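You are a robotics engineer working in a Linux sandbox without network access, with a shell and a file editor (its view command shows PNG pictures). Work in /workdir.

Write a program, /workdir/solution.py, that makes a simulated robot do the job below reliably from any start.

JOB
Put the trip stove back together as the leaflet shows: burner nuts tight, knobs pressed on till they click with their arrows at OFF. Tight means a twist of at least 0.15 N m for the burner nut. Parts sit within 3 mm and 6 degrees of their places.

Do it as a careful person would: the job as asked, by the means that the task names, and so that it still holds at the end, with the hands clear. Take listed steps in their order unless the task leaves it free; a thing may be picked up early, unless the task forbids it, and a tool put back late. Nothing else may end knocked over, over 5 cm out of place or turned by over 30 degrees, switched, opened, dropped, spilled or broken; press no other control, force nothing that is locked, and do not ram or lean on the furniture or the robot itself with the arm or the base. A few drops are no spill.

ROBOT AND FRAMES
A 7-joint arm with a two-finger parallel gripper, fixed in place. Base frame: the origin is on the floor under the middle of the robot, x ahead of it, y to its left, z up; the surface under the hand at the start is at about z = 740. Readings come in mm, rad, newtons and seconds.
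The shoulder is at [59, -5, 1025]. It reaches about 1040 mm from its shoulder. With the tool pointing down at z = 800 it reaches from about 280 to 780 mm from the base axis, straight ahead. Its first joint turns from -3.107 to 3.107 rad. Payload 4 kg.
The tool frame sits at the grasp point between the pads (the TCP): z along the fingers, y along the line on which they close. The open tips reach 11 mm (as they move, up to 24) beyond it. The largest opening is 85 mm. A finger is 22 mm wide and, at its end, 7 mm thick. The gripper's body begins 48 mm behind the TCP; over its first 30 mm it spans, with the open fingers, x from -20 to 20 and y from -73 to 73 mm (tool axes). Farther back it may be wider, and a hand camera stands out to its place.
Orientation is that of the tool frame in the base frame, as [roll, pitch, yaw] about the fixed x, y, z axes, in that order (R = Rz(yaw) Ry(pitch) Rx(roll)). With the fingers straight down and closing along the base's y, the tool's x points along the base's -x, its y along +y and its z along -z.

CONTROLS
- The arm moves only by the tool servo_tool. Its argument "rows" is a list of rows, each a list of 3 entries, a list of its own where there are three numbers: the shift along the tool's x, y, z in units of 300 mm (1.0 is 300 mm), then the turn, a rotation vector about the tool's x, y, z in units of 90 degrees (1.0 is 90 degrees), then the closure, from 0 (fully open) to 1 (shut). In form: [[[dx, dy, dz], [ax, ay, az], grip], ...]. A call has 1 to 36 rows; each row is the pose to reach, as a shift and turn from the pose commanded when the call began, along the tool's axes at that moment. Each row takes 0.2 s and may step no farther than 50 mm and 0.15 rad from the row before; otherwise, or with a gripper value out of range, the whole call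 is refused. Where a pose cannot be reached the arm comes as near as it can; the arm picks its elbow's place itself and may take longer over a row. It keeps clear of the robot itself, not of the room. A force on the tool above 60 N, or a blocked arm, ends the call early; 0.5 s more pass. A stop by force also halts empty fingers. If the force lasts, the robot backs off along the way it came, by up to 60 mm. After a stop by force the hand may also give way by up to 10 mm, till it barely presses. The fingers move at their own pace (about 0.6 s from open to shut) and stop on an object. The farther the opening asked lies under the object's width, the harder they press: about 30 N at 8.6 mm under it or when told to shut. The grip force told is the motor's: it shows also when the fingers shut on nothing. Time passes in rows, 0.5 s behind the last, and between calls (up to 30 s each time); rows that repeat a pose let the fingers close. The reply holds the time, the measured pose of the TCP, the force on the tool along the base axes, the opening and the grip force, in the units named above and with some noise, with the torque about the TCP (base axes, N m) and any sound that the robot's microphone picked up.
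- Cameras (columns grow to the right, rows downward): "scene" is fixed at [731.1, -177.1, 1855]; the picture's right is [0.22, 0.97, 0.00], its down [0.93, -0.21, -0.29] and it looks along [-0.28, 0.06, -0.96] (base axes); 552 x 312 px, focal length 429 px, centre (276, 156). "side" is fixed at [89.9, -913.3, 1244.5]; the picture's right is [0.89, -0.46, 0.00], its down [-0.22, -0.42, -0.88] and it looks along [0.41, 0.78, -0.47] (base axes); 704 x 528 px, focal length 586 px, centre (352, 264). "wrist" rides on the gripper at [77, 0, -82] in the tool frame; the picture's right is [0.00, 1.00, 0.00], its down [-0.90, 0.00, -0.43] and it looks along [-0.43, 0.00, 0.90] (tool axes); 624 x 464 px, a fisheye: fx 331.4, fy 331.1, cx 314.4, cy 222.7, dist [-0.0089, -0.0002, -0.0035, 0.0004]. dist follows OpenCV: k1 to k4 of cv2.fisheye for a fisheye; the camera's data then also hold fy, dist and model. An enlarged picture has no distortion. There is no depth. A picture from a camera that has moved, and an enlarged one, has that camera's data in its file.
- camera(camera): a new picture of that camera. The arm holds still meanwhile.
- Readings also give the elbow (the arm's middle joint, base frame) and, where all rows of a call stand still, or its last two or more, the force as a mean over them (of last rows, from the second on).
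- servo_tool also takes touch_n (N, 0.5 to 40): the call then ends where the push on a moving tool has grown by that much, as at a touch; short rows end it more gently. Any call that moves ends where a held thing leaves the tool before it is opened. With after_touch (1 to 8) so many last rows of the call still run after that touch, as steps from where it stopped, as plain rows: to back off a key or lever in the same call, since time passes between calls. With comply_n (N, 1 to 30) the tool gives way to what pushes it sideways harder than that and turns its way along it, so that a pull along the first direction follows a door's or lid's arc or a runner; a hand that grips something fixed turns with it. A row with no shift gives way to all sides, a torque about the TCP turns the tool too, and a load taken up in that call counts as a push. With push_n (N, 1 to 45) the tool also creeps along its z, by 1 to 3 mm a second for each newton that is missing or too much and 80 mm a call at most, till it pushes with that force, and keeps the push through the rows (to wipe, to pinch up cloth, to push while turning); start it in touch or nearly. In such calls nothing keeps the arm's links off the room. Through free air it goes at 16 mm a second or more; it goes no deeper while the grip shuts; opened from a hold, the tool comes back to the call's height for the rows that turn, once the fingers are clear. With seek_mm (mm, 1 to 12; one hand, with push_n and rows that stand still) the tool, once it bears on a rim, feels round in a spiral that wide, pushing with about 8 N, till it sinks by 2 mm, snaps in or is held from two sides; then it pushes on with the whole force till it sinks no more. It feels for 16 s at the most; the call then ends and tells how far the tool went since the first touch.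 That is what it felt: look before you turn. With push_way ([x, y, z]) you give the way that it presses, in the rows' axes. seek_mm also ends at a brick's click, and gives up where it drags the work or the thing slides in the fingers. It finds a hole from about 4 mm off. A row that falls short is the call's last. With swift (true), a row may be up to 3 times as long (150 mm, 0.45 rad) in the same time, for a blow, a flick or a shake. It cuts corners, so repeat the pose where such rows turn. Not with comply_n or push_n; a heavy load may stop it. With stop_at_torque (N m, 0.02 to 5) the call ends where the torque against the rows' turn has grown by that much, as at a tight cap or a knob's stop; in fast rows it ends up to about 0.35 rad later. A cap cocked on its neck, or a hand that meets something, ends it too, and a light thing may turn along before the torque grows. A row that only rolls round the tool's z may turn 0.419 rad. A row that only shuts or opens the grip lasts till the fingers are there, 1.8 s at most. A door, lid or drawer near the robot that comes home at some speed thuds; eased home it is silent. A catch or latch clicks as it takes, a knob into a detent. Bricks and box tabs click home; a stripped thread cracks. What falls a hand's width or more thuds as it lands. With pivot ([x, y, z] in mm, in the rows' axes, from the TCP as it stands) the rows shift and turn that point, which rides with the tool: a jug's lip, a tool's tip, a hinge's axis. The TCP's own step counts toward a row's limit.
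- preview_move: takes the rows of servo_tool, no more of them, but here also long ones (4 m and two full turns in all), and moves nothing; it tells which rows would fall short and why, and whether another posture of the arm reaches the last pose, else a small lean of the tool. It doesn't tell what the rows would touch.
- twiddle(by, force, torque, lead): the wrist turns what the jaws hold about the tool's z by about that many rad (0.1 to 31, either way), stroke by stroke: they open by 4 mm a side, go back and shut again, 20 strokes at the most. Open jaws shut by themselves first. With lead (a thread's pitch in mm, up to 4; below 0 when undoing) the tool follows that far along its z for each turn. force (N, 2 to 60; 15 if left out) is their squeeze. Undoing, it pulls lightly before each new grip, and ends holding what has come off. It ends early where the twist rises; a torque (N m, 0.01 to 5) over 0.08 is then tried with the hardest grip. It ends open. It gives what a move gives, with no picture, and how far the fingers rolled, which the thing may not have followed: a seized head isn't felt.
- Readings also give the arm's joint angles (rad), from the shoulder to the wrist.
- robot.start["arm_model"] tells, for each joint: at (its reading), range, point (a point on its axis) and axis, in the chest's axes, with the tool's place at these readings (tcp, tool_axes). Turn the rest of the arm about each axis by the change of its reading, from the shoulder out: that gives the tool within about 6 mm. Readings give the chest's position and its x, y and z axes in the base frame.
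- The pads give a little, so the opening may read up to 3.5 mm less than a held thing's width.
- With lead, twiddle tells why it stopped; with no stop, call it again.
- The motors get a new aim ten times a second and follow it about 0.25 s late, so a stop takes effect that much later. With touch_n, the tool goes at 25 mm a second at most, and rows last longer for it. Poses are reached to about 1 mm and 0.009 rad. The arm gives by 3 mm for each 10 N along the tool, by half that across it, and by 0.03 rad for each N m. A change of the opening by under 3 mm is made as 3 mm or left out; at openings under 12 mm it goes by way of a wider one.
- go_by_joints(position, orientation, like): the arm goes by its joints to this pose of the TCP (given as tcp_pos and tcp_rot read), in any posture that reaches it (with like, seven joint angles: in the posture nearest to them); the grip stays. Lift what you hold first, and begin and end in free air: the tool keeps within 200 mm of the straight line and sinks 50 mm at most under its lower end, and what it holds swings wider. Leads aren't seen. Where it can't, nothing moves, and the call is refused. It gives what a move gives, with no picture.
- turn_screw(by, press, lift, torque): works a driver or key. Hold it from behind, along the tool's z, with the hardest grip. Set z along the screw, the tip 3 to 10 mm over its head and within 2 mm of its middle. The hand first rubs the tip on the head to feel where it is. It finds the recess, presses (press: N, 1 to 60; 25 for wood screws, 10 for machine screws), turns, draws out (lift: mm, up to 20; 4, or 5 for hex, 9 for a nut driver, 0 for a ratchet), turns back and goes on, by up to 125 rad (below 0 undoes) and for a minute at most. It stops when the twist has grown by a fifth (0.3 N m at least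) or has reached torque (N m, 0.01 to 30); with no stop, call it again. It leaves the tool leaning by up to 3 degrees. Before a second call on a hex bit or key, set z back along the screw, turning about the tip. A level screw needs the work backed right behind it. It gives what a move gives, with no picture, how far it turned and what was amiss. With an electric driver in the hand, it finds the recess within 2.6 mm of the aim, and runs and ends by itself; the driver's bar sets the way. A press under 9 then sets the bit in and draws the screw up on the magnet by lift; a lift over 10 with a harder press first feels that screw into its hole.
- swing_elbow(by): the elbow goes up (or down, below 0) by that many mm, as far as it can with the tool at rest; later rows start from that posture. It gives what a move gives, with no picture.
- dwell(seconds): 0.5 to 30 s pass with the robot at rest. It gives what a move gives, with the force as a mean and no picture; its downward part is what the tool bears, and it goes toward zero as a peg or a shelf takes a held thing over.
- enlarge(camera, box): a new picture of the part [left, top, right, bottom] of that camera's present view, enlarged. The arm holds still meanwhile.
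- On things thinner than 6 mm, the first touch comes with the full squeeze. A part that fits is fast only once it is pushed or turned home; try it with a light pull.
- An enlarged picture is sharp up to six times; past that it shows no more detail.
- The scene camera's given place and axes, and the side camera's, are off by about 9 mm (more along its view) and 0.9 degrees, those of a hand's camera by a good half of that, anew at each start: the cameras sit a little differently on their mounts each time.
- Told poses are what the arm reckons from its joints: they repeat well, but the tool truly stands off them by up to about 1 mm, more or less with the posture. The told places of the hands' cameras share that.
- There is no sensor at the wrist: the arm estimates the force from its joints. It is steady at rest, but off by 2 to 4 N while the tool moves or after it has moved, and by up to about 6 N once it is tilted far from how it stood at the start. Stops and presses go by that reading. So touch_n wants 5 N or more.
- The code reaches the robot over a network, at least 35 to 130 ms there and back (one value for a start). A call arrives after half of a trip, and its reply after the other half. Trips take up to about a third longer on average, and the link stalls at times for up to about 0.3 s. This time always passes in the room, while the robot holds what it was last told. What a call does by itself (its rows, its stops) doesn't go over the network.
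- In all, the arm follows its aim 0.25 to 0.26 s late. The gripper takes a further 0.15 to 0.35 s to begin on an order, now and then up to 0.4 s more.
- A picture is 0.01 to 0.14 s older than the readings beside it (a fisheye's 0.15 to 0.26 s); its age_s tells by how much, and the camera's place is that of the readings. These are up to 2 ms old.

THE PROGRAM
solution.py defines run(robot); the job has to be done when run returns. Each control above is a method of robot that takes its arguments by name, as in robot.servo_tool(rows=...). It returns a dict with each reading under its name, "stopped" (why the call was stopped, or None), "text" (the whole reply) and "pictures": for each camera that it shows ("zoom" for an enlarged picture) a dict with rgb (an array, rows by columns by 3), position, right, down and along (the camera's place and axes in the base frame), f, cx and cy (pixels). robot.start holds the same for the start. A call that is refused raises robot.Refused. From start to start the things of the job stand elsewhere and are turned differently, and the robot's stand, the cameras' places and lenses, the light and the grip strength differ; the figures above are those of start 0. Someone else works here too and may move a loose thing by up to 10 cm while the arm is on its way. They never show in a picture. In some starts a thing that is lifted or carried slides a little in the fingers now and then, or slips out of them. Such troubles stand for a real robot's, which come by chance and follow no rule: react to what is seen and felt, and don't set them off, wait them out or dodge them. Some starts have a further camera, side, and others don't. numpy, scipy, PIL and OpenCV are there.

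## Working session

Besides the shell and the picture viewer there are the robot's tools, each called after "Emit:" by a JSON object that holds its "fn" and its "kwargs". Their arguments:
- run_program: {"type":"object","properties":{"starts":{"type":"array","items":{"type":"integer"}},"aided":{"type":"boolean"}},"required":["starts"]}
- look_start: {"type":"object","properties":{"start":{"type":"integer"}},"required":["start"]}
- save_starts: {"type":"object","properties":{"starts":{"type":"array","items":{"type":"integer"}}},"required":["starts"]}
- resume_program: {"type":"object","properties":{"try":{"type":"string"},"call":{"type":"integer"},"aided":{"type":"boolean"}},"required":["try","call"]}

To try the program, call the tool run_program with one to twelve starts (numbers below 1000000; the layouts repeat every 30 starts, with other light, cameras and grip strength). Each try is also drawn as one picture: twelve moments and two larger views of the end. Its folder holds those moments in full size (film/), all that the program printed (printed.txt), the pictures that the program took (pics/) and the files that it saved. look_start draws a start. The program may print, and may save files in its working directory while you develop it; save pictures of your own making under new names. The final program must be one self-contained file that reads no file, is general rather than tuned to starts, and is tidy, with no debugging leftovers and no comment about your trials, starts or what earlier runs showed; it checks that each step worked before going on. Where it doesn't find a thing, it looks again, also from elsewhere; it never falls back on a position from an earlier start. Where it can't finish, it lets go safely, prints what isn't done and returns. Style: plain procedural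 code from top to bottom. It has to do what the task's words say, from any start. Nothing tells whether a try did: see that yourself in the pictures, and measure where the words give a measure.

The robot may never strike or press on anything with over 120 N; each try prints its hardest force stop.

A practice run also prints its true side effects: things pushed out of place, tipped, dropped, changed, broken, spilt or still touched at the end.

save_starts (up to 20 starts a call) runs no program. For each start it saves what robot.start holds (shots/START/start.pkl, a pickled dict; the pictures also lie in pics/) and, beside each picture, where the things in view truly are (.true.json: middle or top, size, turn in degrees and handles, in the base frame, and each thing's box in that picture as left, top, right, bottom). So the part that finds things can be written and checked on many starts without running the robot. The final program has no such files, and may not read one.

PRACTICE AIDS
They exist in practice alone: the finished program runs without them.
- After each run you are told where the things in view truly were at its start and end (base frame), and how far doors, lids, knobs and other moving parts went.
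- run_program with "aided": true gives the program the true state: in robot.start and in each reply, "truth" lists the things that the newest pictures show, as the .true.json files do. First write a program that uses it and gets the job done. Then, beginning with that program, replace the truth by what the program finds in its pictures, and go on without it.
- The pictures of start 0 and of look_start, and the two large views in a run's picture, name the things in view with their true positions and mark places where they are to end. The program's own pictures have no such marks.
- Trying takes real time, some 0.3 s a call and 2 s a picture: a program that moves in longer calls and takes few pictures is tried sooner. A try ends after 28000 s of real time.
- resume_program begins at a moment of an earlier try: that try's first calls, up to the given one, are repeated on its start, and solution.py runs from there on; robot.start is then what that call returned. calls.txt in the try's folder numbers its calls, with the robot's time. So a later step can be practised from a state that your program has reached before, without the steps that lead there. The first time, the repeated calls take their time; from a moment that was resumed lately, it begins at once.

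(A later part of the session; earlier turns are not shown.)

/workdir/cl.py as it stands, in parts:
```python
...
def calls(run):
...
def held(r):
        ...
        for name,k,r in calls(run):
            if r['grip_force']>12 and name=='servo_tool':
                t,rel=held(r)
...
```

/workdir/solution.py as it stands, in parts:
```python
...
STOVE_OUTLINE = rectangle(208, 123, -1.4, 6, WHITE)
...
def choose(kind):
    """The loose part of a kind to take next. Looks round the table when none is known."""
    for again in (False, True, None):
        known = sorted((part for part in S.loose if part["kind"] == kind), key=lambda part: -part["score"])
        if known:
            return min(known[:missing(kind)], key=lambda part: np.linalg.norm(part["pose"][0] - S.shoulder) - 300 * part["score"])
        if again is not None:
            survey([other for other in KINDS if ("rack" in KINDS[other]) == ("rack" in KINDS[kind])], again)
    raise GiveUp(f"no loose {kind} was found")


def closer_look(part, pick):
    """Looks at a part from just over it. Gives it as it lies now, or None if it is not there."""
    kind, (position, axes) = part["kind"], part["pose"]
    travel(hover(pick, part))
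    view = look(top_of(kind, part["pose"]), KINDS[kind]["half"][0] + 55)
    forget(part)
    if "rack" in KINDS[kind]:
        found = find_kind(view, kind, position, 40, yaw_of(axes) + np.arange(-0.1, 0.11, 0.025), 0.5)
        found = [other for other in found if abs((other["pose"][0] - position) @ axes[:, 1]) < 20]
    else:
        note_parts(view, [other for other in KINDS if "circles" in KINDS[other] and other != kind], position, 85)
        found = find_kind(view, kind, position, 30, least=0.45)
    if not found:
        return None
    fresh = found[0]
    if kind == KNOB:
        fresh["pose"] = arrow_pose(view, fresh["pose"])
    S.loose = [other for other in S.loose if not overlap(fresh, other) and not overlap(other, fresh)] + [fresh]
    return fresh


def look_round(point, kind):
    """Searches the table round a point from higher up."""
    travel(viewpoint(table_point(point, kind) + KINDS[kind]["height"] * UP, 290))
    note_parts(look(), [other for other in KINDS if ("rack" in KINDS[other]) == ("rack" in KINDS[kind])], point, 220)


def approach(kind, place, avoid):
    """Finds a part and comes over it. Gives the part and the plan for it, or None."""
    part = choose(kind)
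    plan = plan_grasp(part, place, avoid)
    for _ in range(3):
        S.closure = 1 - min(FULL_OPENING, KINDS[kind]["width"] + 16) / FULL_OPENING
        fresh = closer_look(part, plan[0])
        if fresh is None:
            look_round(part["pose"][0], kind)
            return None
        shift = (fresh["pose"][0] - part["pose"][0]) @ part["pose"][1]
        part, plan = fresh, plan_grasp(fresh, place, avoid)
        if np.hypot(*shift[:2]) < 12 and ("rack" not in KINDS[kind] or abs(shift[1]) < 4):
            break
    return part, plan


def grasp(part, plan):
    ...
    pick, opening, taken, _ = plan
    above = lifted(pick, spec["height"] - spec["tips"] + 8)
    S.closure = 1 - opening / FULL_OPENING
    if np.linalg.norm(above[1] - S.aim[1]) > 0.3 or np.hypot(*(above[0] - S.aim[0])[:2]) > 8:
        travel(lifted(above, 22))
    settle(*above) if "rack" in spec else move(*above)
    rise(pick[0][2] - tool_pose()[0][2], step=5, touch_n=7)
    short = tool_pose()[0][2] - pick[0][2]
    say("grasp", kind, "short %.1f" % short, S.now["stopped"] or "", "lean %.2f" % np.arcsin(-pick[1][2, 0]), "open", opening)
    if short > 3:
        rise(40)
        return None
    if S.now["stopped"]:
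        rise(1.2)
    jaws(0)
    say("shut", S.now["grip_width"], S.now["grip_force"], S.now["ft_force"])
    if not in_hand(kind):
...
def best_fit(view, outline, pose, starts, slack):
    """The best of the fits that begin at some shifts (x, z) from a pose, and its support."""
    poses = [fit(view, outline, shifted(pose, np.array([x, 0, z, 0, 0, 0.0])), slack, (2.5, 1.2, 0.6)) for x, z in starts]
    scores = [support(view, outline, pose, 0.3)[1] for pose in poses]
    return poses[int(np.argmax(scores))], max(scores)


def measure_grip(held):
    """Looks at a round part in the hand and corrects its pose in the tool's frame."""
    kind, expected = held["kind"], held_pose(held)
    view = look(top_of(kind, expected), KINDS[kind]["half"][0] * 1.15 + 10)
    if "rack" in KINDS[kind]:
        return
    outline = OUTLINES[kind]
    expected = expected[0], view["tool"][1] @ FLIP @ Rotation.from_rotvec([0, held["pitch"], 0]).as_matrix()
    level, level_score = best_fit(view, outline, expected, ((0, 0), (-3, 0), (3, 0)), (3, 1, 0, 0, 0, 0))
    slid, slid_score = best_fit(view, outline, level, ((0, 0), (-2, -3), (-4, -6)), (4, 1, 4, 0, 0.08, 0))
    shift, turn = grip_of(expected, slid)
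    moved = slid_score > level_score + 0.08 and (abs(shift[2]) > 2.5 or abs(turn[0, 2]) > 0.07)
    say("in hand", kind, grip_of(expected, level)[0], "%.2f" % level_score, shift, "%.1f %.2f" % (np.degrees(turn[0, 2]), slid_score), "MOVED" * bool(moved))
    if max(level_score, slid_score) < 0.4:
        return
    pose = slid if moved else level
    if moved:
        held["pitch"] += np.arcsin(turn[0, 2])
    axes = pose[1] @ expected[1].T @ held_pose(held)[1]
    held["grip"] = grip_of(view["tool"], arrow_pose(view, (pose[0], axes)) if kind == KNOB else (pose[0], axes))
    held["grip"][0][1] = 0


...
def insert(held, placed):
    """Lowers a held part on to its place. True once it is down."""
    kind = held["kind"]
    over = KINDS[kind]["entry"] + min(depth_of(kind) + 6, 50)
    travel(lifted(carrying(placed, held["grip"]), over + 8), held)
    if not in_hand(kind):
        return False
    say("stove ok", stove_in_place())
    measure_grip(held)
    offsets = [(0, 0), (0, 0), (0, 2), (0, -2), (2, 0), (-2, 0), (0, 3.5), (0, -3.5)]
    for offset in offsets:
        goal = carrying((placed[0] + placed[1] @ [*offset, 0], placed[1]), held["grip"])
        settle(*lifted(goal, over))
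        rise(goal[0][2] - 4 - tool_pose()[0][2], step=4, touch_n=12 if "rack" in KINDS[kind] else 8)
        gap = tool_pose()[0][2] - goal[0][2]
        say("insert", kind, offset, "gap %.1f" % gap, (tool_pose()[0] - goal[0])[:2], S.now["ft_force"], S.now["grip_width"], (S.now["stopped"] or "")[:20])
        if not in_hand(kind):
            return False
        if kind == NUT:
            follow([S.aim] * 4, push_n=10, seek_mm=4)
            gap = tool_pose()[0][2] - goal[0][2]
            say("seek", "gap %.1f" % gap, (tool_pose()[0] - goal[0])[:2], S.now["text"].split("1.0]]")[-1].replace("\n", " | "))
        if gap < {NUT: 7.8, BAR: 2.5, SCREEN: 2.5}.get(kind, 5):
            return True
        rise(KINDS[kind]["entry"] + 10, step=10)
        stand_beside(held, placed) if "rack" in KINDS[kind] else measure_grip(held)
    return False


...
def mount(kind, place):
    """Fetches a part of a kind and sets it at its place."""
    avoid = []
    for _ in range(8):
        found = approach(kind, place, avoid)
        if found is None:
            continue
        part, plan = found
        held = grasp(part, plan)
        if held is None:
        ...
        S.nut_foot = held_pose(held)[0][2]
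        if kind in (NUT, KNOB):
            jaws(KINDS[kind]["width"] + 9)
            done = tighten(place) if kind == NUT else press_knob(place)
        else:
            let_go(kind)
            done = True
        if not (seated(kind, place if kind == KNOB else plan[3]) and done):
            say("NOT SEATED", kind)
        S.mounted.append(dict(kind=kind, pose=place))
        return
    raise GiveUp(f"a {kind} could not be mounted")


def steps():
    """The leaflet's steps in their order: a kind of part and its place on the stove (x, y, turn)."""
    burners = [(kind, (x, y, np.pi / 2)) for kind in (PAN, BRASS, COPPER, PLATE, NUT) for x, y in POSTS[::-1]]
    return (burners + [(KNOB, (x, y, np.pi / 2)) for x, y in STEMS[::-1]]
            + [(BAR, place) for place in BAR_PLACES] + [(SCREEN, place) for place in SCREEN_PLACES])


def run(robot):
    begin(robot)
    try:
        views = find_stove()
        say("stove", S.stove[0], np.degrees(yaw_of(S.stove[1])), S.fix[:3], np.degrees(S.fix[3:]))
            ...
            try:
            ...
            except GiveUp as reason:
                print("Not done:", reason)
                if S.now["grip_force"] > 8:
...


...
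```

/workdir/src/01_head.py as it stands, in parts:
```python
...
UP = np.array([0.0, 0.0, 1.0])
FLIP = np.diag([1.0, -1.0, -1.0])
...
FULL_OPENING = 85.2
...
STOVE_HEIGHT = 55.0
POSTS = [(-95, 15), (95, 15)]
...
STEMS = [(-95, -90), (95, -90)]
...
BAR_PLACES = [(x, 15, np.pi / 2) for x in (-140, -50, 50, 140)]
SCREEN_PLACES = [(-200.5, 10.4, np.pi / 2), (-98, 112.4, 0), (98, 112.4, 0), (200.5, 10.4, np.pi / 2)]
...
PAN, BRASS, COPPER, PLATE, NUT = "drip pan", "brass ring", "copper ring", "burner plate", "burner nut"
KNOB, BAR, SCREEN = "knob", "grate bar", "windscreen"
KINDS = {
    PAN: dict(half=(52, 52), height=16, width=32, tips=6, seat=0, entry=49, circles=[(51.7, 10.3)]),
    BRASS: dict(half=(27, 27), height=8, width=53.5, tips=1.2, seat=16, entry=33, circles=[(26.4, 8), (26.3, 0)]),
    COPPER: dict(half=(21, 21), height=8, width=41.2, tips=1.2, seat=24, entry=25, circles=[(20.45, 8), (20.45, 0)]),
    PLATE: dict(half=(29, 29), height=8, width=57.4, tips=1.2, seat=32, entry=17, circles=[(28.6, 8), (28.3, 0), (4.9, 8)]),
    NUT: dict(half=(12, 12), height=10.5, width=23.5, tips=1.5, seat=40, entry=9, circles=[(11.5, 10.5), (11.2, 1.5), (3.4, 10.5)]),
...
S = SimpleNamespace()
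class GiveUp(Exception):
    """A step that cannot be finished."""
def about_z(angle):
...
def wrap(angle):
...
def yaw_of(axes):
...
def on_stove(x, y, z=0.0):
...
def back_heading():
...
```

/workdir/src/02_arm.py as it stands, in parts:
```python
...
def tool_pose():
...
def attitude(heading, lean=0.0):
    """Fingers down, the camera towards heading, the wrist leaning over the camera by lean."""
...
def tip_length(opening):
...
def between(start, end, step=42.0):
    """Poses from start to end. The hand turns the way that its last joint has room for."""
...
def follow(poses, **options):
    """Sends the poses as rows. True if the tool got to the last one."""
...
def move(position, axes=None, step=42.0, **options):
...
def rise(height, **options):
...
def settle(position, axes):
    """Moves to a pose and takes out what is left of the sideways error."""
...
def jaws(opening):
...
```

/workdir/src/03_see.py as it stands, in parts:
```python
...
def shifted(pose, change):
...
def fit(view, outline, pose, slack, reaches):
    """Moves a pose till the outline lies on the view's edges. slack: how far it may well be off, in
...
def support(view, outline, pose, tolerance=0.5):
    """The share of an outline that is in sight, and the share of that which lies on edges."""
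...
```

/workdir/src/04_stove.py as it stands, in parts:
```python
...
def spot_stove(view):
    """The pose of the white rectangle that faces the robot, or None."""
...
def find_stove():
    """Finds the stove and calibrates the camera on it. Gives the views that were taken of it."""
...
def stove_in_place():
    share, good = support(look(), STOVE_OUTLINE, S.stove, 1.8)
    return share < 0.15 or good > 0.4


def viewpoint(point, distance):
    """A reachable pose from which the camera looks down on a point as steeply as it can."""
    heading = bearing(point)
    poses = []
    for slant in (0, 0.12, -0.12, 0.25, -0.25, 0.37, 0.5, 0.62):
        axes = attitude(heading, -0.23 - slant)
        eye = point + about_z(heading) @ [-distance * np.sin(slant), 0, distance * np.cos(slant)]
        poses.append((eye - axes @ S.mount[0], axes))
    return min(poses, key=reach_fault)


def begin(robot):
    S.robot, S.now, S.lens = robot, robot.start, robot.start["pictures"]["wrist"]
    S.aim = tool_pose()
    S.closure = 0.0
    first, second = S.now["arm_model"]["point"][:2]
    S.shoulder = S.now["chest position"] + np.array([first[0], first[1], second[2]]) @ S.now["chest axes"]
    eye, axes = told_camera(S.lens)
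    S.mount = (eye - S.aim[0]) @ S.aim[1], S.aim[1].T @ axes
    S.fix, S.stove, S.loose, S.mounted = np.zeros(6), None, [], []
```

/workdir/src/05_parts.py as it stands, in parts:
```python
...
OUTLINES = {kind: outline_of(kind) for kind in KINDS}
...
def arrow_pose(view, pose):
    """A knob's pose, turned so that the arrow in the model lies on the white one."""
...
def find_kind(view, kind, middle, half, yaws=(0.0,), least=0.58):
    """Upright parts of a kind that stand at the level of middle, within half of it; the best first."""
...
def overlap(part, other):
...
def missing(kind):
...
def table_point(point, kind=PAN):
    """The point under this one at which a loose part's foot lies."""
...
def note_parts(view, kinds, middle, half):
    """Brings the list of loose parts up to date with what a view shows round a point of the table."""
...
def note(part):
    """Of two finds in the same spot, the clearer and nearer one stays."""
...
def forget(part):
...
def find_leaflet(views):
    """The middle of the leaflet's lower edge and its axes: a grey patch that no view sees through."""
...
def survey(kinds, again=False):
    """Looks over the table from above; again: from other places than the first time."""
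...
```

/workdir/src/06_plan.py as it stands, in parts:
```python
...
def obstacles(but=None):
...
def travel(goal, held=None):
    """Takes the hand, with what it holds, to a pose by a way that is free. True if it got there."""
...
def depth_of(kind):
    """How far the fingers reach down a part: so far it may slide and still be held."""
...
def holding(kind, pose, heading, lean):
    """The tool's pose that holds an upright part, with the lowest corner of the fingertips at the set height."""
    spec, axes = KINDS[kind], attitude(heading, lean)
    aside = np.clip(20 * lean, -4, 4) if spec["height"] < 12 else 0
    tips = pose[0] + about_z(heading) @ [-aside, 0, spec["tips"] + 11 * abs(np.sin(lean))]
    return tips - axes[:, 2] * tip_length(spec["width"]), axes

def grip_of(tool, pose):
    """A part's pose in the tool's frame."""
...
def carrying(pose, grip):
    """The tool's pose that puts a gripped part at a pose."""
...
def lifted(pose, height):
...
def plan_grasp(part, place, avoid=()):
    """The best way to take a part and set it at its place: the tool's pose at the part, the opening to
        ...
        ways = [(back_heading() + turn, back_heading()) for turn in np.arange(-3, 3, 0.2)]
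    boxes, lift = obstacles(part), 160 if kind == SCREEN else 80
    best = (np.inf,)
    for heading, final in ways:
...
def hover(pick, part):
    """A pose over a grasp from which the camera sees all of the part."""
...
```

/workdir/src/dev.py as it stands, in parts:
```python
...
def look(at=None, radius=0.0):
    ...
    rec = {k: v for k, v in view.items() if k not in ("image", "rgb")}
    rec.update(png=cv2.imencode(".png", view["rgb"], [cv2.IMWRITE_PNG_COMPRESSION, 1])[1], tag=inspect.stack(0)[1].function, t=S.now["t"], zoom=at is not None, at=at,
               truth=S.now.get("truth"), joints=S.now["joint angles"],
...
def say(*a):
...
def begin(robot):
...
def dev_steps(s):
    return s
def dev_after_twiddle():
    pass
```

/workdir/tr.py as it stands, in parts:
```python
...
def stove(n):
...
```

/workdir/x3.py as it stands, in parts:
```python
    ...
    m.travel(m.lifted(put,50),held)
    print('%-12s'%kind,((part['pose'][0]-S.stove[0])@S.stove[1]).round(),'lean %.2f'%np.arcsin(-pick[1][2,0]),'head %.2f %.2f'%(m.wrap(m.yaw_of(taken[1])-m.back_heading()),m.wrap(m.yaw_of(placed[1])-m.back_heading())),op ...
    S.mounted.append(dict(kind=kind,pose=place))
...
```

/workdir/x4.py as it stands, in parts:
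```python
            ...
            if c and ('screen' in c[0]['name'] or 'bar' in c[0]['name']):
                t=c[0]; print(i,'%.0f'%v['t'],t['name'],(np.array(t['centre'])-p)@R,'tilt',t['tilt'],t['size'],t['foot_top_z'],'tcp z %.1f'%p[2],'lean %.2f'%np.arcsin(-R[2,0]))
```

View /workdir/v/a.png

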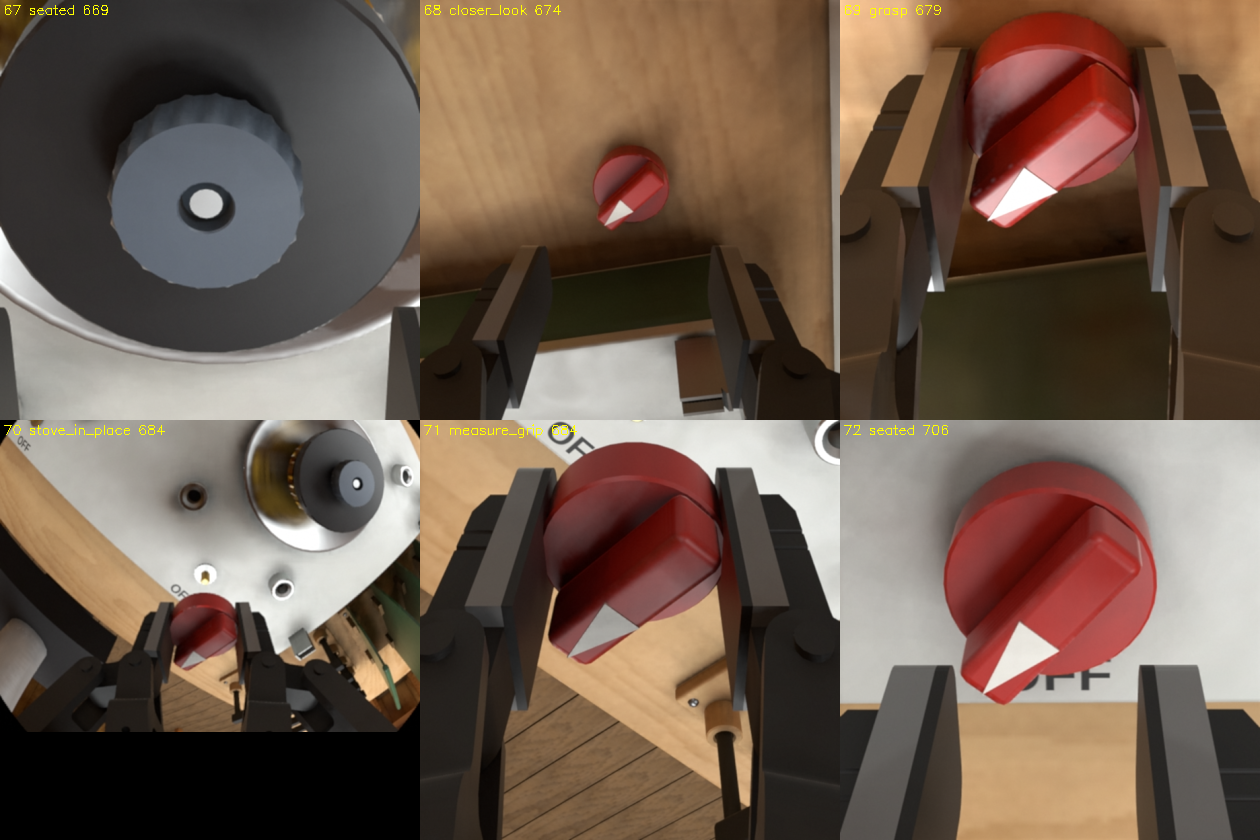

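```bash
cd /workdir && for r in 10 3; do grep -E "knob|rib|press" runs/016_start$r/say.txt | cut -c1-120; done; python3 - <<'EOF'
from cl import *
for run,a,b in (('016_start3',690,712),('016_start7',684,699)):
  for name,k,r in calls(run):
    if a<r['t']<b:
        print(r['t'],len(k.get('rows',[])),r['tcp_pos'],r['tcp_rot'],r['grip_width'],r['ft_force'],(r['stopped'] or '')[:30])
EOF
```

```text
[  56.2] found {'drip pan': 2, 'brass ring': 2, 'copper ring': 2, 'burner plate': 2, 'burner nut': 2, 'knob': 2, 'grate 
[ 607.0] grasp knob short -3.5  lean -0.00 open 49.6
[ 613.5] in hand knob [-0.31 -0.37 -0.  ] 0.81 [ 0.11 -0.36  0.36] -2.5 0.74 
[ 619.9] insert knob (0, 0) gap 1.6 [-0.22 -0.2 ] [0.0, -1.1, 0.8] 34.0 stopped in row 12: t
[ 629.8] rib 0.0 [ 0.46 -0.27 10.01] [-1.0, 1.3, 1.3]
[ 631.6] press 12 [ 0.66 -0.07  9.71] [-2.0, 0.1, 12.2] []
[ 633.3] press 24 [ 0.66 -0.07  8.81] [-5.1, -3.1, 25.0] [': snap']
[ 635.1] press 34 [ 0.76 -0.07  8.71] [-5.6, -3.6, 32.4] []
[ 638.9] seated knob [ 0.18 -0.12 -0.12] [ -0.02   1.31 -11.23] 0.93
[ 648.0] grasp knob short -3.4  lean -0.16 open 49.6
[ 653.7] in hand knob [ 0.16 -0.19  0.  ] 0.93 [ 0.19 -0.23 -0.23] -2.8 0.85 
[ 658.2] insert knob (0, 0) gap 1.4 [-0.02  0.51] [-0.6, -1.5, 2.2] 33.2 stopped in row 12: t
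[ 666.2] rib 10.0 [ 0.06 -0.39  0.31] [1.7, -0.8, 1.2]
[ 668.0] press 12 [ 0.16  0.31 -0.09] [1.3, -2.9, 11.5] []
[ 669.7] press 24 [-0.04  0.21 -1.49] [0.6, -6.1, 23.2] [': snap']
[ 671.5] press 34 [ 0.06  0.21 -2.89] [-0.9, -9.9, 35.3] []
[ 675.0] seated knob [ 0.22 -0.28 -0.41] [-0.05  1.3   0.05] 0.91
[  58.0] found {'drip pan': 2, 'brass ring': 2, 'copper ring': 2, 'burner plate': 2, 'burner nut': 3, 'knob': 2, 'grate 
[ 647.8] grasp knob short -0.8  lean -0.00 open 49.6
[ 655.6] in hand knob [-0.66 -0.25  0.  ] 0.79 [-0.33 -0.27  0.25] -3.1 0.81 
[ 662.2] insert knob (0, 0) gap 1.8 [0.31 0.32] [0.0, 0.9, 4.0] 33.3 stopped in row 12: t
[ 668.7] rib 9.9 [-0.53  0.29  0.27] [-0.1, -0.5, 2.9]
[ 670.5] press 12 [-0.13  0.09  0.07] [-1.6, 0.4, 11.9] []
[ 672.3] press 24 [-0.33  0.59 -0.93] [-4.6, 1.7, 23.6] [': snap']
[ 674.0] press 34 [-0.43  0.59 -0.93] [-6.8, 2.0, 33.7] []
[ 677.1] seated knob [ 0.14  0.36 -0.23] [-0.03  1.33  0.19] 0.92
[ 686.2] grasp knob short 0.0  lean -0.00 open 49.6
[ 692.4] in hand knob [ 0.27 -0.32 -0.  ] 0.66 [ 0.53 -0.38 -0.08] -2.7 0.81 
[ 697.1] insert knob (0, 0) gap 2.0 [-0.02  0.35] [0.9, -0.3, 3.3] 33.7 stopped in row 11: t
[ 703.3] rib 0.0 [ 0.58  0.33 10.47] [0.9, 0.1, 3.1]
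[ 705.1] press 12 [ 0.78  0.23 10.27] [0.2, 0.3, 11.2] []
[ 706.9] press 24 [0.48 0.43 9.27] [-3.6, 0.4, 23.5] [': snap']
[ 708.6] press 34 [0.58 0.33 9.17] [-5.9, 0.0, 34.3] []
[ 711.8] seated knob [ 0.22  0.19 -0.14] [ -0.     1.29 -21.35] 0.94
692.4 17 [440.3, 11.1, 868.9] [-3.138, 0.011, 0.34] 33.7 [-0.7, 1.8, 3.8] 
694.1 4 [439.8, 10.5, 860.4] [-3.136, 0.012, -0.136] 33.7 [0.6, -1.9, 3.2] 
697.1 11 [439.5, 10.9, 822.5] [-3.136, 0.01, -0.134] 33.7 [0.9, -0.3, 3.3] stopped in row 11: the force o
698.4 1 [439.4, 10.9, 822.4] [-3.136, 0.01, -0.134] 42.9 [0.8, -0.2, 2.2] 
699.1 1 [440.3, 10.9, 849.0] [-3.136, 0.009, -0.134] 42.9 [0.0, 0.0, 2.2] 
700.4 1 [439.9, 10.6, 850.7] [3.138, 0.004, -0.066] 18.8 [1.0, 0.6, 1.7] 
701.6 4 [440.3, 10.7, 845.9] [3.138, 0.005, -0.066] 18.8 [0.5, -0.3, 3.5] stopped in row 3: the force on
703.3 1 [440.6, 10.9, 845.8] [3.138, 0.004, -0.066] 0.0 [0.9, 0.1, 3.1] 
705.1 6 [440.8, 10.8, 845.6] [3.14, 0.0, -0.066] 0.0 [0.2, 0.3, 11.2] 
706.9 6 [440.5, 11.0, 844.6] [3.14, 0.0, -0.066] 0.0 [-3.6, 0.4, 23.5] 
708.6 6 [440.6, 10.9, 844.5] [-3.141, 0.0, -0.066] 0.0 [-5.9, 0.0, 34.3] 
710.3 1 [440.5, 10.8, 844.6] [3.14, 0.0, -0.066] 22.1 [0.8, -1.3, 2.7] 
711.1 1 [440.4, 11.0, 871.3] [-3.141, -0.002, -0.066] 22.1 [0.2, 0.8, 2.4] 
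711.8 1 [440.4, 10.9, 871.0] [3.14, 0.0, -0.066] 22.1 [0.3, 0.8, 2.2] 
685.9 6 [403.9, -106.8, 857.7] [-3.14, 0.039, 0.066] 32.8 [-1.0, -0.1, 0.8] 
689.0 12 [403.0, -106.3, 818.9] [-3.14, 0.038, 0.07] 32.8 [0.1, -0.4, 2.3] stopped in row 12: the force o
690.2 1 [403.0, -106.3, 818.9] [-3.14, 0.038, 0.07] 42.8 [0.4, -0.7, 1.1] 
691.0 1 [403.9, -107.3, 844.9] [3.141, 0.037, 0.068] 42.8 [-0.6, -1.0, -0.9] 
692.3 1 [404.7, -107.2, 851.5] [-3.14, 0.0, 0.011] 18.8 [0.3, -1.2, -0.8] 
693.1 1 [404.4, -106.2, 850.4] [-3.14, 0.0, 0.011] 18.8 [0.5, -1.1, -0.6] 
693.9 1 [403.7, -106.9, 851.4] [-3.14, 0.0, 0.011] 18.8 [0.3, -0.9, -0.6] 
694.7 1 [403.7, -106.8, 851.4] [-3.14, 0.0, 0.011] 18.8 [0.3, -0.9, -0.6] 
696.0 4 [403.7, -106.6, 846.6] [-3.14, 0.0, 0.011] 18.8 [-0.8, -0.8, 0.2] stopped in row 3: the force on
697.0 1 [403.7, -106.6, 846.6] [-3.14, 0.0, 0.011] 0.0 [-0.7, -0.8, -0.9] 
698.8 6 [404.7, -106.9, 846.0] [-3.141, 0.0, 0.011] 0.0 [-2.9, -0.3, 11.3] 
```

```bash
cd /workdir && cp -r src src_016 && python3 - <<'EOF'
import re
p='src/06_plan.py'; s=open(p).read()
s=s.replace('''    tips = pose[0] + about_z(heading) @ [-aside, 0, spec["tips"] + 11 * abs(np.sin(lean))]
''','''    corner = 11 * abs(np.sin(lean)) * (-1 if kind == SCREEN else 1)
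    tips = pose[0] + about_z(heading) @ [-aside, 0, spec["tips"] + corner]
''')
s=s.replace('''"""The tool's pose that holds an upright part, with the lowest corner of the fingertips at the set height."""''','''"""The tool's pose that holds an upright part. The pads take a screen wholly under its bead."""''')
s=s.replace('''    boxes, lift = obstacles(part), 160 if kind == SCREEN else 80
''','''    boxes, lift = obstacles(part), 40 if kind == SCREEN else 80
''')
open(p,'w').write(s)
EOF
cat > src/07_job.py <<'EOF'


# ---------------------------------------------------------------- taking a part

def top_of(kind, pose):
    return pose[0] + pose[1][:, 2] * KINDS[kind]["height"]


def look_at(kind, pose):
    return look(top_of(kind, pose), KINDS[kind]["half"][0] * 1.15 + 10)


def in_hand(kind):
    return abs(S.now["grip_width"] - KINDS[kind]["width"]) < 3.5 and S.now["grip_force"] > 8


def lower_to(height, touch):
    """Goes straight down till the TCP is at a height or something is touched. Gives how far over it it ends."""
    move([*S.aim[0][:2], height], step=4, touch_n=touch)
    return tool_pose()[0][2] - height


def alike(kind):
    return [other for other in KINDS if ("rack" in KINDS[other]) == ("rack" in KINDS[kind])]


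def choose(kind):
    """The loose part of a kind to take next. Looks round the table when none is known."""
    for again in (False, True, None):
        known = sorted((part for part in S.loose if part["kind"] == kind), key=lambda part: -part["score"])
        if known:
            return min(known[:missing(kind)], key=lambda part: np.linalg.norm(part["pose"][0] - S.shoulder) - 60 * part["score"])
        if again is not None:
            survey(alike(kind), again)
    raise GiveUp(f"no loose {kind} was found")


def closer_look(part, pick):
    """Looks at a part from just over it. Gives it as it lies now, or None if it is not there."""
    kind, (position, axes) = part["kind"], part["pose"]
    travel(hover(pick, part))
    view = look(top_of(kind, part["pose"]), KINDS[kind]["half"][0] + 55)
    forget(part)
    if "rack" in KINDS[kind]:
        found = find_kind(view, kind, position, 60, yaw_of(axes) + np.arange(-0.1, 0.11, 0.025), 0.5)
        for other in found:
            note(other)
        found = [other for other in found if abs((other["pose"][0] - position) @ axes[:, 1]) < 16]
    else:
        note_parts(view, [other for other in alike(kind) if other != kind], position, 85)
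        found = find_kind(view, kind, position, 30, least=0.45)
    if not found:
        return None
    fresh = found[0]
    if kind == KNOB:
        fresh["pose"] = arrow_pose(view, fresh["pose"])
    S.loose = [other for other in S.loose if not overlap(fresh, other) and not overlap(other, fresh)] + [fresh]
    return fresh


def look_round(point, kind):
    """Searches the table round a point from higher up."""
    travel(viewpoint(table_point(point, kind) + KINDS[kind]["height"] * UP, 290))
    note_parts(look(), alike(kind), point, 220)


def approach(kind, place, avoid):
    """Finds a part and comes over it. Gives the part and the plan for it, or None."""
    part = choose(kind)
    plan = plan_grasp(part, place, avoid)
    for _ in range(3):
        S.closure = 1 - min(FULL_OPENING, KINDS[kind]["width"] + 16) / FULL_OPENING
        fresh = closer_look(part, plan[0])
        if fresh is None:
            look_round(part["pose"][0], kind)
            return None
        shift = (fresh["pose"][0] - part["pose"][0]) @ part["pose"][1]
        part, plan = fresh, plan_grasp(fresh, place, avoid)
        if np.hypot(*shift[:2]) < 12 and ("rack" not in KINDS[kind] or abs(shift[1]) < 4):
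            break
    return part, plan


def is_there(kind, pose):
    """Looks whether a part stands at a pose."""
    view, outline = look_at(kind, pose), OUTLINES[kind]
    slack = (2, 2, 0, 0, 0, 0.01) if "rack" in KINDS[kind] else (2, 2, 1, 0, 0, 0)
    seen = fit(view, outline, pose, slack, (2.5, 1.2, 0.6))
    shift = grip_of(pose, seen)[0]
    share, good = support(view, outline, seen, 0.6)
    say("there", kind, shift, "%.2f %.2f" % (share, good))
    return good > 0.4 and np.hypot(*shift[:2]) < 3.5 and abs(shift[2]) < 4


def make_room(part, opening):
    """With the open fingers round a screen's bead, tips it in its slot away from a close neighbour."""
    across = part["pose"][1][:, 1]
    gaps = [(other["pose"][0] - part["pose"][0]) @ across for other in S.loose if other["kind"] == SCREEN and other is not part]
    shift = sum(np.sign(gap) * np.clip(34 + opening / 2 - abs(gap), 0, 7) for gap in gaps)
    say("room", np.array(gaps), shift)
    if abs(shift) > 1:
        lower_to(S.aim[0][2] - 28, 7)
        move(S.aim[0] - shift * across)


def grasp(part, plan):
    """Takes a part and draws it out of its rack. Gives what is held, or None."""
    kind, spec = part["kind"], KINDS[part["kind"]]
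    pick, opening, taken, _ = plan
    above = lifted(pick, depth_of(kind) + 8)
    S.closure = 1 - opening / FULL_OPENING
    if np.linalg.norm(above[1] - S.aim[1]) > 0.3 or np.hypot(*(above[0] - S.aim[0])[:2]) > 8:
        travel(lifted(above, 22))
    settle(*above)
    if kind == SCREEN:
        make_room(part, opening)
    elif kind != BAR and not is_there(kind, taken):
        rise(40)
        return None
    short = lower_to(pick[0][2], 7)
    say("grasp", kind, "short %.1f" % short, (S.now["stopped"] or "")[:20], "lean %.2f" % np.arcsin(-pick[1][2, 0]), "open", opening)
    if short < (16 if kind == SCREEN else 3):
        if S.now["stopped"]:
            rise(1.2)
        jaws(0)
    say("shut", S.now["grip_width"], S.now["grip_force"], S.now["ft_force"])
    if not in_hand(kind):
        jaws(opening)
        rise(depth_of(kind) + 30)
        return None
    grip = grip_of(tool_pose(), taken)
    grip[0][1] = 0
    forget(part)
    if "rack" in spec:
        rise(28, step=10)
    return dict(kind=kind, grip=grip, origin=taken, pitch=-np.arcsin(-pick[1][2, 0]))


def let_go(kind):
    jaws(KINDS[kind]["width"] + {BAR: 7, SCREEN: 22}.get(kind, 10))
    rise(depth_of(kind) + 36)
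    follow([S.aim] * 2)


def put_back(held):
    """Sets a held part down where it was taken from."""
    goal = carrying(held["origin"], held["grip"])
    travel(lifted(goal, depth_of(held["kind"]) + 30), held)
    settle(*lifted(goal, depth_of(held["kind"]) + 25))
    lower_to(goal[0][2] - 3, 8)
    let_go(held["kind"])


# ---------------------------------------------------------------- setting a part in

def held_pose(held):
    position, axes = tool_pose()
    return position + axes @ held["grip"][0], axes @ held["grip"][1]


def best_fit(view, outline, pose, starts, slack):
    """The best of the fits that begin at some shifts (x, z) from a pose, and its support."""
    poses = [fit(view, outline, shifted(pose, np.array([x, 0, z, 0, 0, 0.0])), slack, (2.5, 1.2, 0.6)) for x, z in starts]
    scores = [support(view, outline, pose, 0.3)[1] for pose in poses]
    return poses[int(np.argmax(scores))], max(scores)


def measure_grip(held):
    """Looks at a round part in the hand and corrects its pose in the tool's frame."""
    kind, known = held["kind"], held_pose(held)
    view, outline = look_at(kind, known), OUTLINES[kind]
    expected = known[0], view["tool"][1] @ FLIP @ Rotation.from_rotvec([0, held["pitch"], 0]).as_matrix()
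    level, level_score = best_fit(view, outline, expected, ((0, 0), (-3, 0), (3, 0)), (3, 1, 0, 0, 0, 0))
    slid, slid_score = best_fit(view, outline, level, ((0, 0), (-2, -3), (-4, -6)), (4, 1, 4, 0, 0.08, 0))
    shift, turn = grip_of(expected, slid)
    moved = slid_score > level_score + 0.08 and (abs(shift[2]) > 2.5 or abs(turn[0, 2]) > 0.07)
    say("in hand", kind, grip_of(expected, level)[0], "%.2f" % level_score, shift, "%.1f %.2f" % (np.degrees(turn[0, 2]), slid_score), "MOVED" * bool(moved))
    if max(level_score, slid_score) < 0.4:
        return
    pose = slid if moved else level
    if moved:
        held["pitch"] += np.arcsin(turn[0, 2])
    held["grip"] = grip_of(view["tool"], (pose[0], pose[1] @ expected[1].T @ known[1]))
    held["grip"][0][1] = 0


def grip_anew(held):
    """Stands a bar or a screen on the bare top between the burners and takes it again. That levels it
    and takes out a slide; a picture then tells where its end is."""
    kind, heading = held["kind"], back_heading()
    spot = on_stove(0, 0), about_z(heading if held["grip"][1][0, 0] > 0 else heading + np.pi)
    goal = carrying(spot, held["grip"])
    if not travel(lifted(goal, depth_of(kind) + 14), held):
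        return
    gap = lower_to(goal[0][2] - 5, 16)
    if not in_hand(kind):
        return
    rise(1.5)
    jaws(KINDS[kind]["width"] + 6)
    lower_to(holding(kind, spot, heading, -held["pitch"])[0][2], 7)
    jaws(0)
    follow([S.aim])
    view = look_at(kind, spot)
    front = OUTLINES[kind][OUTLINES[kind][:, 0] * held["grip"][1][0, 0] > 24]
    poses = [fit(view, front, shifted(spot, np.array([x, 0, 0, 0, 0, 0.0])), (3, 2, 0, 0, 0, 0.01), (2.5, 1.2, 0.6))
             for x in (0, -4, 4, -8, 8)]
    pose = max(poses, key=lambda pose: support(view, front[abs(front[:, 3]) > 0.5], pose, 0.4)[1])
    old = held["grip"][0]
    held["grip"] = grip_of(view["tool"], (pose[0], spot[1]))[0] * [1, 0, 1], held["grip"][1]
    say("stood gap %.1f" % gap, old, held["grip"][0], S.now["grip_width"])


def insert(held, placed):
    """Lowers a held part on to its place. True once it is down."""
    kind, racked = held["kind"], "rack" in KINDS[held["kind"]]
    over = KINDS[kind]["entry"] + depth_of(kind) + 6
    for attempt, offset in enumerate([(0, 0), (0, 0), (0, 2), (0, -2), (2, 0), (-2, 0)]):
        if racked and (attempt in (1, 4) or kind == SCREEN and S.now["grip_width"] > 4.5 or dev_force(kind, attempt)):
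            grip_anew(held)
        aim = placed[0] + placed[1] @ [*offset, 0], placed[1]
        if not (in_hand(kind) and travel(lifted(carrying(aim, held["grip"]), over + 8), held) and in_hand(kind)):
            return False
        if not racked:
            measure_grip(held)
        goal = carrying(aim, held["grip"])
        settle(*lifted(goal, over))
        gap = lower_to(goal[0][2] - 4, 12 if racked else 8) - 4
        say("insert", kind, offset, "gap %.1f" % gap, (tool_pose()[0] - goal[0])[:2], S.now["ft_force"], S.now["grip_width"], (S.now["stopped"] or "")[:20])
        if kind == NUT and 7.5 < gap < 14 and in_hand(kind):
            follow([S.aim] * 4, push_n=10, seek_mm=4)
            gap = tool_pose()[0][2] - goal[0][2]
            say("seek", "gap %.1f" % gap, (tool_pose()[0] - goal[0])[:2], S.now["stopped"])
        if not in_hand(kind):
            return False
        if gap < {NUT: 7.5, BAR: 2.5, SCREEN: 2.5}.get(kind, 5):
            return True
        rise(KINDS[kind]["entry"] + 10, step=10)
    return False


def twiddle(by, torque):
    """Turns the nut between the jaws. Gives how far the fingers rolled."""
    S.now = S.robot.twiddle(by=by, force=15, torque=torque, lead=1)
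    S.aim, S.closure = tool_pose(), 1 - S.now["grip_width"] / FULL_OPENING
    say("twiddle", by, torque, S.now["tcp_pos"], S.now["tcp_rot"], S.now["text"].split("1.0]]")[-1].replace("\n", " | "))
    return S.now["fingers rolled"]


def tighten(place, foot):
    """Runs a nut that sits on its stud down the thread and draws it tight. True if it stopped as a tight one does."""
    jaws(KINDS[NUT]["width"] + 9)
    tool = holding(NUT, (np.array([*place[0][:2], foot + 1.5]), None), back_heading(), 0)
    rise(4)
    settle(*tool)
    turned, tight = 0.0, False
    for _ in range(6):
        rolled = twiddle(float(np.clip(41 - turned, 4, 14)), 0.2)
        turned += rolled
        tight = bool(S.now["stopped"]) and (turned > 33 or rolled < 0.5)
        if tight:
            twiddle(1.5, 0.4)
            break
        settle(np.array([*tool[0][:2], tool[0][2] - min(turned, 39) / (2 * np.pi)]), S.aim[1])
    rise(25)
    move(*lifted(tool, 40))
    follow([S.aim] * 2)
    return tight


def arrow_error(place):
    """How far the arrow of the knob at a place is turned from OFF."""
    view = look_at(KNOB, place)
    pose = arrow_pose(view, fit(view, OUTLINES[KNOB], place, (1, 1, 2, 0, 0, 0), (2.5, 1.2, 0.6)))
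    say("arrow %.1f" % np.degrees(wrap(yaw_of(pose[1]) - yaw_of(place[1]))))
    return wrap(yaw_of(pose[1]) - yaw_of(place[1]))


def press_knob(place):
    """Takes a knob that sits on its stem by the rib, turns its arrow to OFF and presses it on. True if it clicked."""
    off = yaw_of(place[1])
    down = place[0] + (15.5 + tip_length(10)) * UP
    let_go(KNOB)
    for _ in range(6):
        S.closure = 1 - 22 / FULL_OPENING
        follow(between(S.aim, (down + 30 * UP, attitude(off))) + [(down + 30 * UP, attitude(off))] * 2)
        error = arrow_error(place)
        heading, turn = off + wrap(2 * error) / 2, np.clip(error, -1, 1)
        settle(down + 18 * UP, attitude(heading))
        if lower_to(down[2], 7) < 4:
            jaws(0)
        say("rib", S.now["grip_width"], tool_pose()[0] - down, S.now["ft_force"])
        if abs(S.now["grip_width"] - 10) < 2:
            move(S.aim[0], attitude(heading - turn))
            for force in (12, 24, 32, 40) if turn == error else ():
                follow([S.aim] * 6, push_n=force)
                say("press", force, tool_pose()[0] - down, S.now["ft_force"], S.now["text"].split("heard")[1:])
                if "heard" in S.now["text"]:
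                    jaws(22)
                    rise(35)
                    follow([S.aim] * 2)
                    return abs(arrow_error(place)) < np.radians(5)
        jaws(22)
        rise(30)
    return False


def mount(kind, place):
    """Fetches a part of a kind and sets it at its place."""
    avoid = []
    for _ in range(10):
        found = approach(kind, place, avoid)
        if found is None:
            continue
        part, plan = found
        S.held = grasp(part, plan)
        if S.held is None:
            avoid.append(yaw_of(plan[0][1] @ FLIP))
            continue
        if not insert(S.held, plan[3]):
            say("LOST" if not in_hand(kind) else "STUCK", kind, S.now["stopped"])
            if in_hand(kind):
                put_back(S.held)
            point = tool_pose()[0]
            S.closure = 0.0
            look_round(point, kind)
            continue
        if kind == NUT:
            done = tighten(place, held_pose(S.held)[0][2])
        elif kind == KNOB:
            done = press_knob(place)
        else:
            let_go(kind)
            done = True
        if not (is_there(kind, plan[3]) and done):
            say("NOT SEATED", kind)
        S.mounted.append(dict(kind=kind, pose=place))
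        return
    raise GiveUp(f"a {kind} could not be mounted")


def steps():
    """The leaflet's steps in their order: a kind of part and its place on the stove (x, y, turn)."""
    burners = [(kind, (x, y, np.pi / 2)) for kind in (PAN, BRASS, COPPER, PLATE, NUT) for x, y in POSTS[::-1]]
    return (burners + [(KNOB, (x, y, np.pi / 2)) for x, y in STEMS[::-1]]
            + [(BAR, place) for place in BAR_PLACES] + [(SCREEN, place) for place in SCREEN_PLACES])


def run(robot):
    begin(robot)
    try:
        views = find_stove()
        say("stove", S.stove[0], np.degrees(yaw_of(S.stove[1])), S.fix[:3], np.degrees(S.fix[3:]))
        S.leaflet = (on_stove(0, 140, -STOVE_HEIGHT), S.stove[1]), 330
        find_leaflet(views + survey(list(KINDS)))
        say("found", {kind: sum(part["kind"] == kind for part in S.loose) for kind in KINDS})
        for kind, (x, y, turn) in dev_steps(steps()):
            place = on_stove(x, y, KINDS[kind]["seat"]), S.stove[1] @ about_z(turn)
            try:
                mount(kind, place)
            except GiveUp as reason:
                print("Not done:", reason)
                if S.now["grip_force"] > 8:
                    raise
                S.mounted.append(dict(kind=kind, pose=place))
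        travel((on_stove(0, -60, 280), attitude(back_heading(), -0.23)))
        look()
    except GiveUp as reason:
        print("Not done:", reason)
EOF
python3 - <<'EOF'
p='/workdir/src/dev.py'; s=open(p).read()
s=s.replace('''def dev_after_twiddle():
    pass
''','''def dev_force(kind, attempt):
    return False
''')
s=s.replace('tag=inspect.stack(0)[1].function','tag=[f.function for f in inspect.stack(0)[1:3] if f.function != "look_at"][0]')
open(p,'w').write(s)
from cl import *
print([ (k,{a:b for a,b in r.items() if a not in('text','truth')}) for n,k,r in calls('016_start6') if n=='twiddle'][0])
EOF
```

```text
({'by': 8, 'force': 15, 'torque': 0.3, 'lead': 1}, {'stopped': 'the twist at the wrist rose to the torque asked for', 't': 403.9, 'tcp_pos': [540.5, -152.5, 860.4], 'tcp_rot': [-3.14, 0.005, -0.375], 'ft_force': [0.0, -0.2, 2.0], 'mean force': [0.01, -0.09, 2.0], 'moment': [0.11, -0.02, -0.06], 'grip_width': 35.2, 'grip_force': 0.1, 'joint angles': [-0.272, 0.649, 0.063, 1.569, -0.049, 0.929, -0.023], 'elbow': [304.0, -74.1, 1359.0], 'chest position': [-0.2, 0.0, 1025.0], 'chest axes': [[1.0, 0.0, 0.0], [0.0, 1.0, 0.0], [0.0, 0.0, 1.0]], 'fingers rolled': 0.017, 'strokes': 2})
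```

```bash
cd /workdir && python3 - <<'EOF'
p='src/04_stove.py'; s=open(p).read()
s=s.replace('''    return share < 0.15 or good > 0.4

''','''    return share < 0.15 or good > 0.4


def overview():
    return on_stove(0, -60, 280), attitude(back_heading(), -0.23)


def find_stove_again():
    """Looks at the stove from above. If it has moved, the parts on it have gone along."""
    travel(overview())
    if stove_in_place():
        return
    old, S.stove = S.stove, None
    new = spot_stove(look())
    S.stove = old if new is None else (np.array([*new[0][:2], old[0][2]]), new[1])
    travel(overview())
    S.stove = fit(look(), STOVE_OUTLINE, S.stove, (5, 5, 0, 0, 0, 0.02), (6, 3, 1.5))
    for part in S.mounted:
        position, axes = grip_of(old, part["pose"])
        part["pose"] = on_stove(*position), S.stove[1] @ axes

''')
open(p,'w').write(s)
p='src/07_job.py'; s=open(p).read()
s=s.replace('''        if not (in_hand(kind) and travel(lifted(carrying(aim, held["grip"]), over + 8), held) and in_hand(kind)):
            return False
''','''        arrived = in_hand(kind) and travel(lifted(carrying(aim, held["grip"]), over + 8), held)
        if not (arrived and in_hand(kind) and stove_in_place()):
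            return False
''')
s=s.replace('''def mount(kind, place):
    """Fetches a part of a kind and sets it at its place."""
    avoid = []
    for _ in range(10):
''','''def mount(kind, x, y, turn):
    """Fetches a part of a kind and sets it at its place on the stove."""
    avoid = []
    for _ in range(10):
        place = on_stove(x, y, KINDS[kind]["seat"]), S.stove[1] @ about_z(turn)
''')
s=s.replace('''                put_back(S.held)
            point = tool_pose()[0]
''','''                put_back(S.held)
                S.loose.append(part)
                find_stove_again()
                continue
            point = tool_pose()[0]
''')
s=s.replace('''            place = on_stove(x, y, KINDS[kind]["seat"]), S.stove[1] @ about_z(turn)
            try:
                mount(kind, place)
''','''            try:
                mount(kind, x, y, turn)
''')
s=s.replace('''                S.mounted.append(dict(kind=kind, pose=place))
        travel((on_stove(0, -60, 280), attitude(back_heading(), -0.23)))
''','''                S.mounted.append(dict(kind=kind, pose=(on_stove(x, y, KINDS[kind]["seat"]), S.stove[1] @ about_z(turn))))
        travel(overview())
''')
open(p,'w').write(s)
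EOF
cat > src/t3.py <<'EOF'
def dev_steps(s):
    return [s[10], s[12], s[16], s[17], s[18], s[19]]
def dev_force(kind, attempt):
    return attempt == 0 and sum(p["kind"] == kind for p in S.mounted) == (0 if kind == BAR else 2)
EOF
cat src/0*.py src/dev.py src/t3.py > solution.py; cat x3.py | head -40
```

```text
import off,tr,numpy as np,time,sys,types
m=off.load('\ndef say(*a): pass\n'); S=m.S
from scipy.spatial.transform import Rotation as R
L=off.log(sys.argv[1],m); off.restore(m,L[-1])
class Robot:
    class Refused(Exception): pass
    def __init__(s): s.p,s.R=S.aim; s.n=0; s.w=85.2
    def rep(s): return dict(t=0,stopped=None,text='',grip_width=s.w,grip_force=30,ft_force=[0,0,0],moment=[0,0,0],tcp_pos=s.p.tolist(),tcp_rot=R.from_matrix(s.R).as_euler('xyz').tolist(),**{'joint angles':[0]*7})
    def servo_tool(s,rows,**k):
        import json; json.dumps(rows); s.n+=len(rows)
        pr=np.zeros(3);rr=R.identity()
        for a,b,c in rows:
            a=np.array(a)*300;b=R.from_rotvec(np.array(b)*np.pi/2)
            if np.linalg.norm(a-pr)>50 or (rr.inv()*b).magnitude()>0.15: print('TOO LONG',np.linalg.norm(a-pr),(rr.inv()*b).magnitude())
            pr,rr=a,b
        s.w=85.2*(1-c)
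        s.p=s.p+s.R@rows[-1][0]*300; s.R=s.R@R.from_rotvec(np.array(rows[-1][1])*np.pi/2).as_matrix(); return s.rep()
S.robot=Robot(); S.now=S.robot.rep(); S.mounted=[]; S.loose=[]; S.lens=L[0]
bare=np.array([[x,y,0] for x in (-180,-20,20,180) for y in (-30,0,30,55)]); S.white=np.median(m.sample(L[1],m.project(L[1],S.stove[0]+bare@S.stove[1].T)[None])[0],axis=0)
for v,(x,y,z,d,half) in zip(L[8:13],m.FIRST_SURVEY):
    m.note_parts(v,[k for k in m.KINDS if ('rack' in m.KINDS[k])==(z>0)],m.on_stove(x,y),half)
m.find_leaflet(L[1:6]+L[8:13])
for kind,(x,y,turn) in m.steps():
    place=(m.on_stove(x,y,m.KINDS[kind]['seat']),S.stove[1]@m.about_z(turn))
    part=m.choose(kind); t=time.time(); n=S.robot.n
    pick,op,taken,placed=m.plan_grasp(part,place); t1=time.time()-t
    h=m.hover(pick,part); m.travel(h); m.move(*pick); m.forget(part)
    held=dict(kind=kind,grip=m.grip_of(pick,taken)); put=m.carrying(placed,held['grip'])
    gap=m.clearance([pick],m.hand_shape(op),m.obstacles())
    m.travel(m.lifted(put,50),held)
    print('%-12s'%kind,((part['pose'][0]-S.stove[0])@S.stove[1]).round(),'lean %.2f'%np.arcsin(-pick[1][2,0]),'head %.2f %.2f'%(m.wrap(m.yaw_of(taken[1])-m.back_heading()),m.wrap(m.yaw_of(placed[1])-m.back_heading())),op,'gap %.0f'%gap,'fault %.0f %.0f %.0f'%(m.reach_fault(pick),m.reach_fault(put),m.reach_fault(h)),'t %.1f %.1f'%(t1,time.time()-t),S.robot.n-n)
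    S.mounted.append(dict(kind=kind,pose=place))
for p in S.loose: print(p['kind'],((p['pose'][0]-S.stove[0])@S.stove[1]).round(),p['score'])
```

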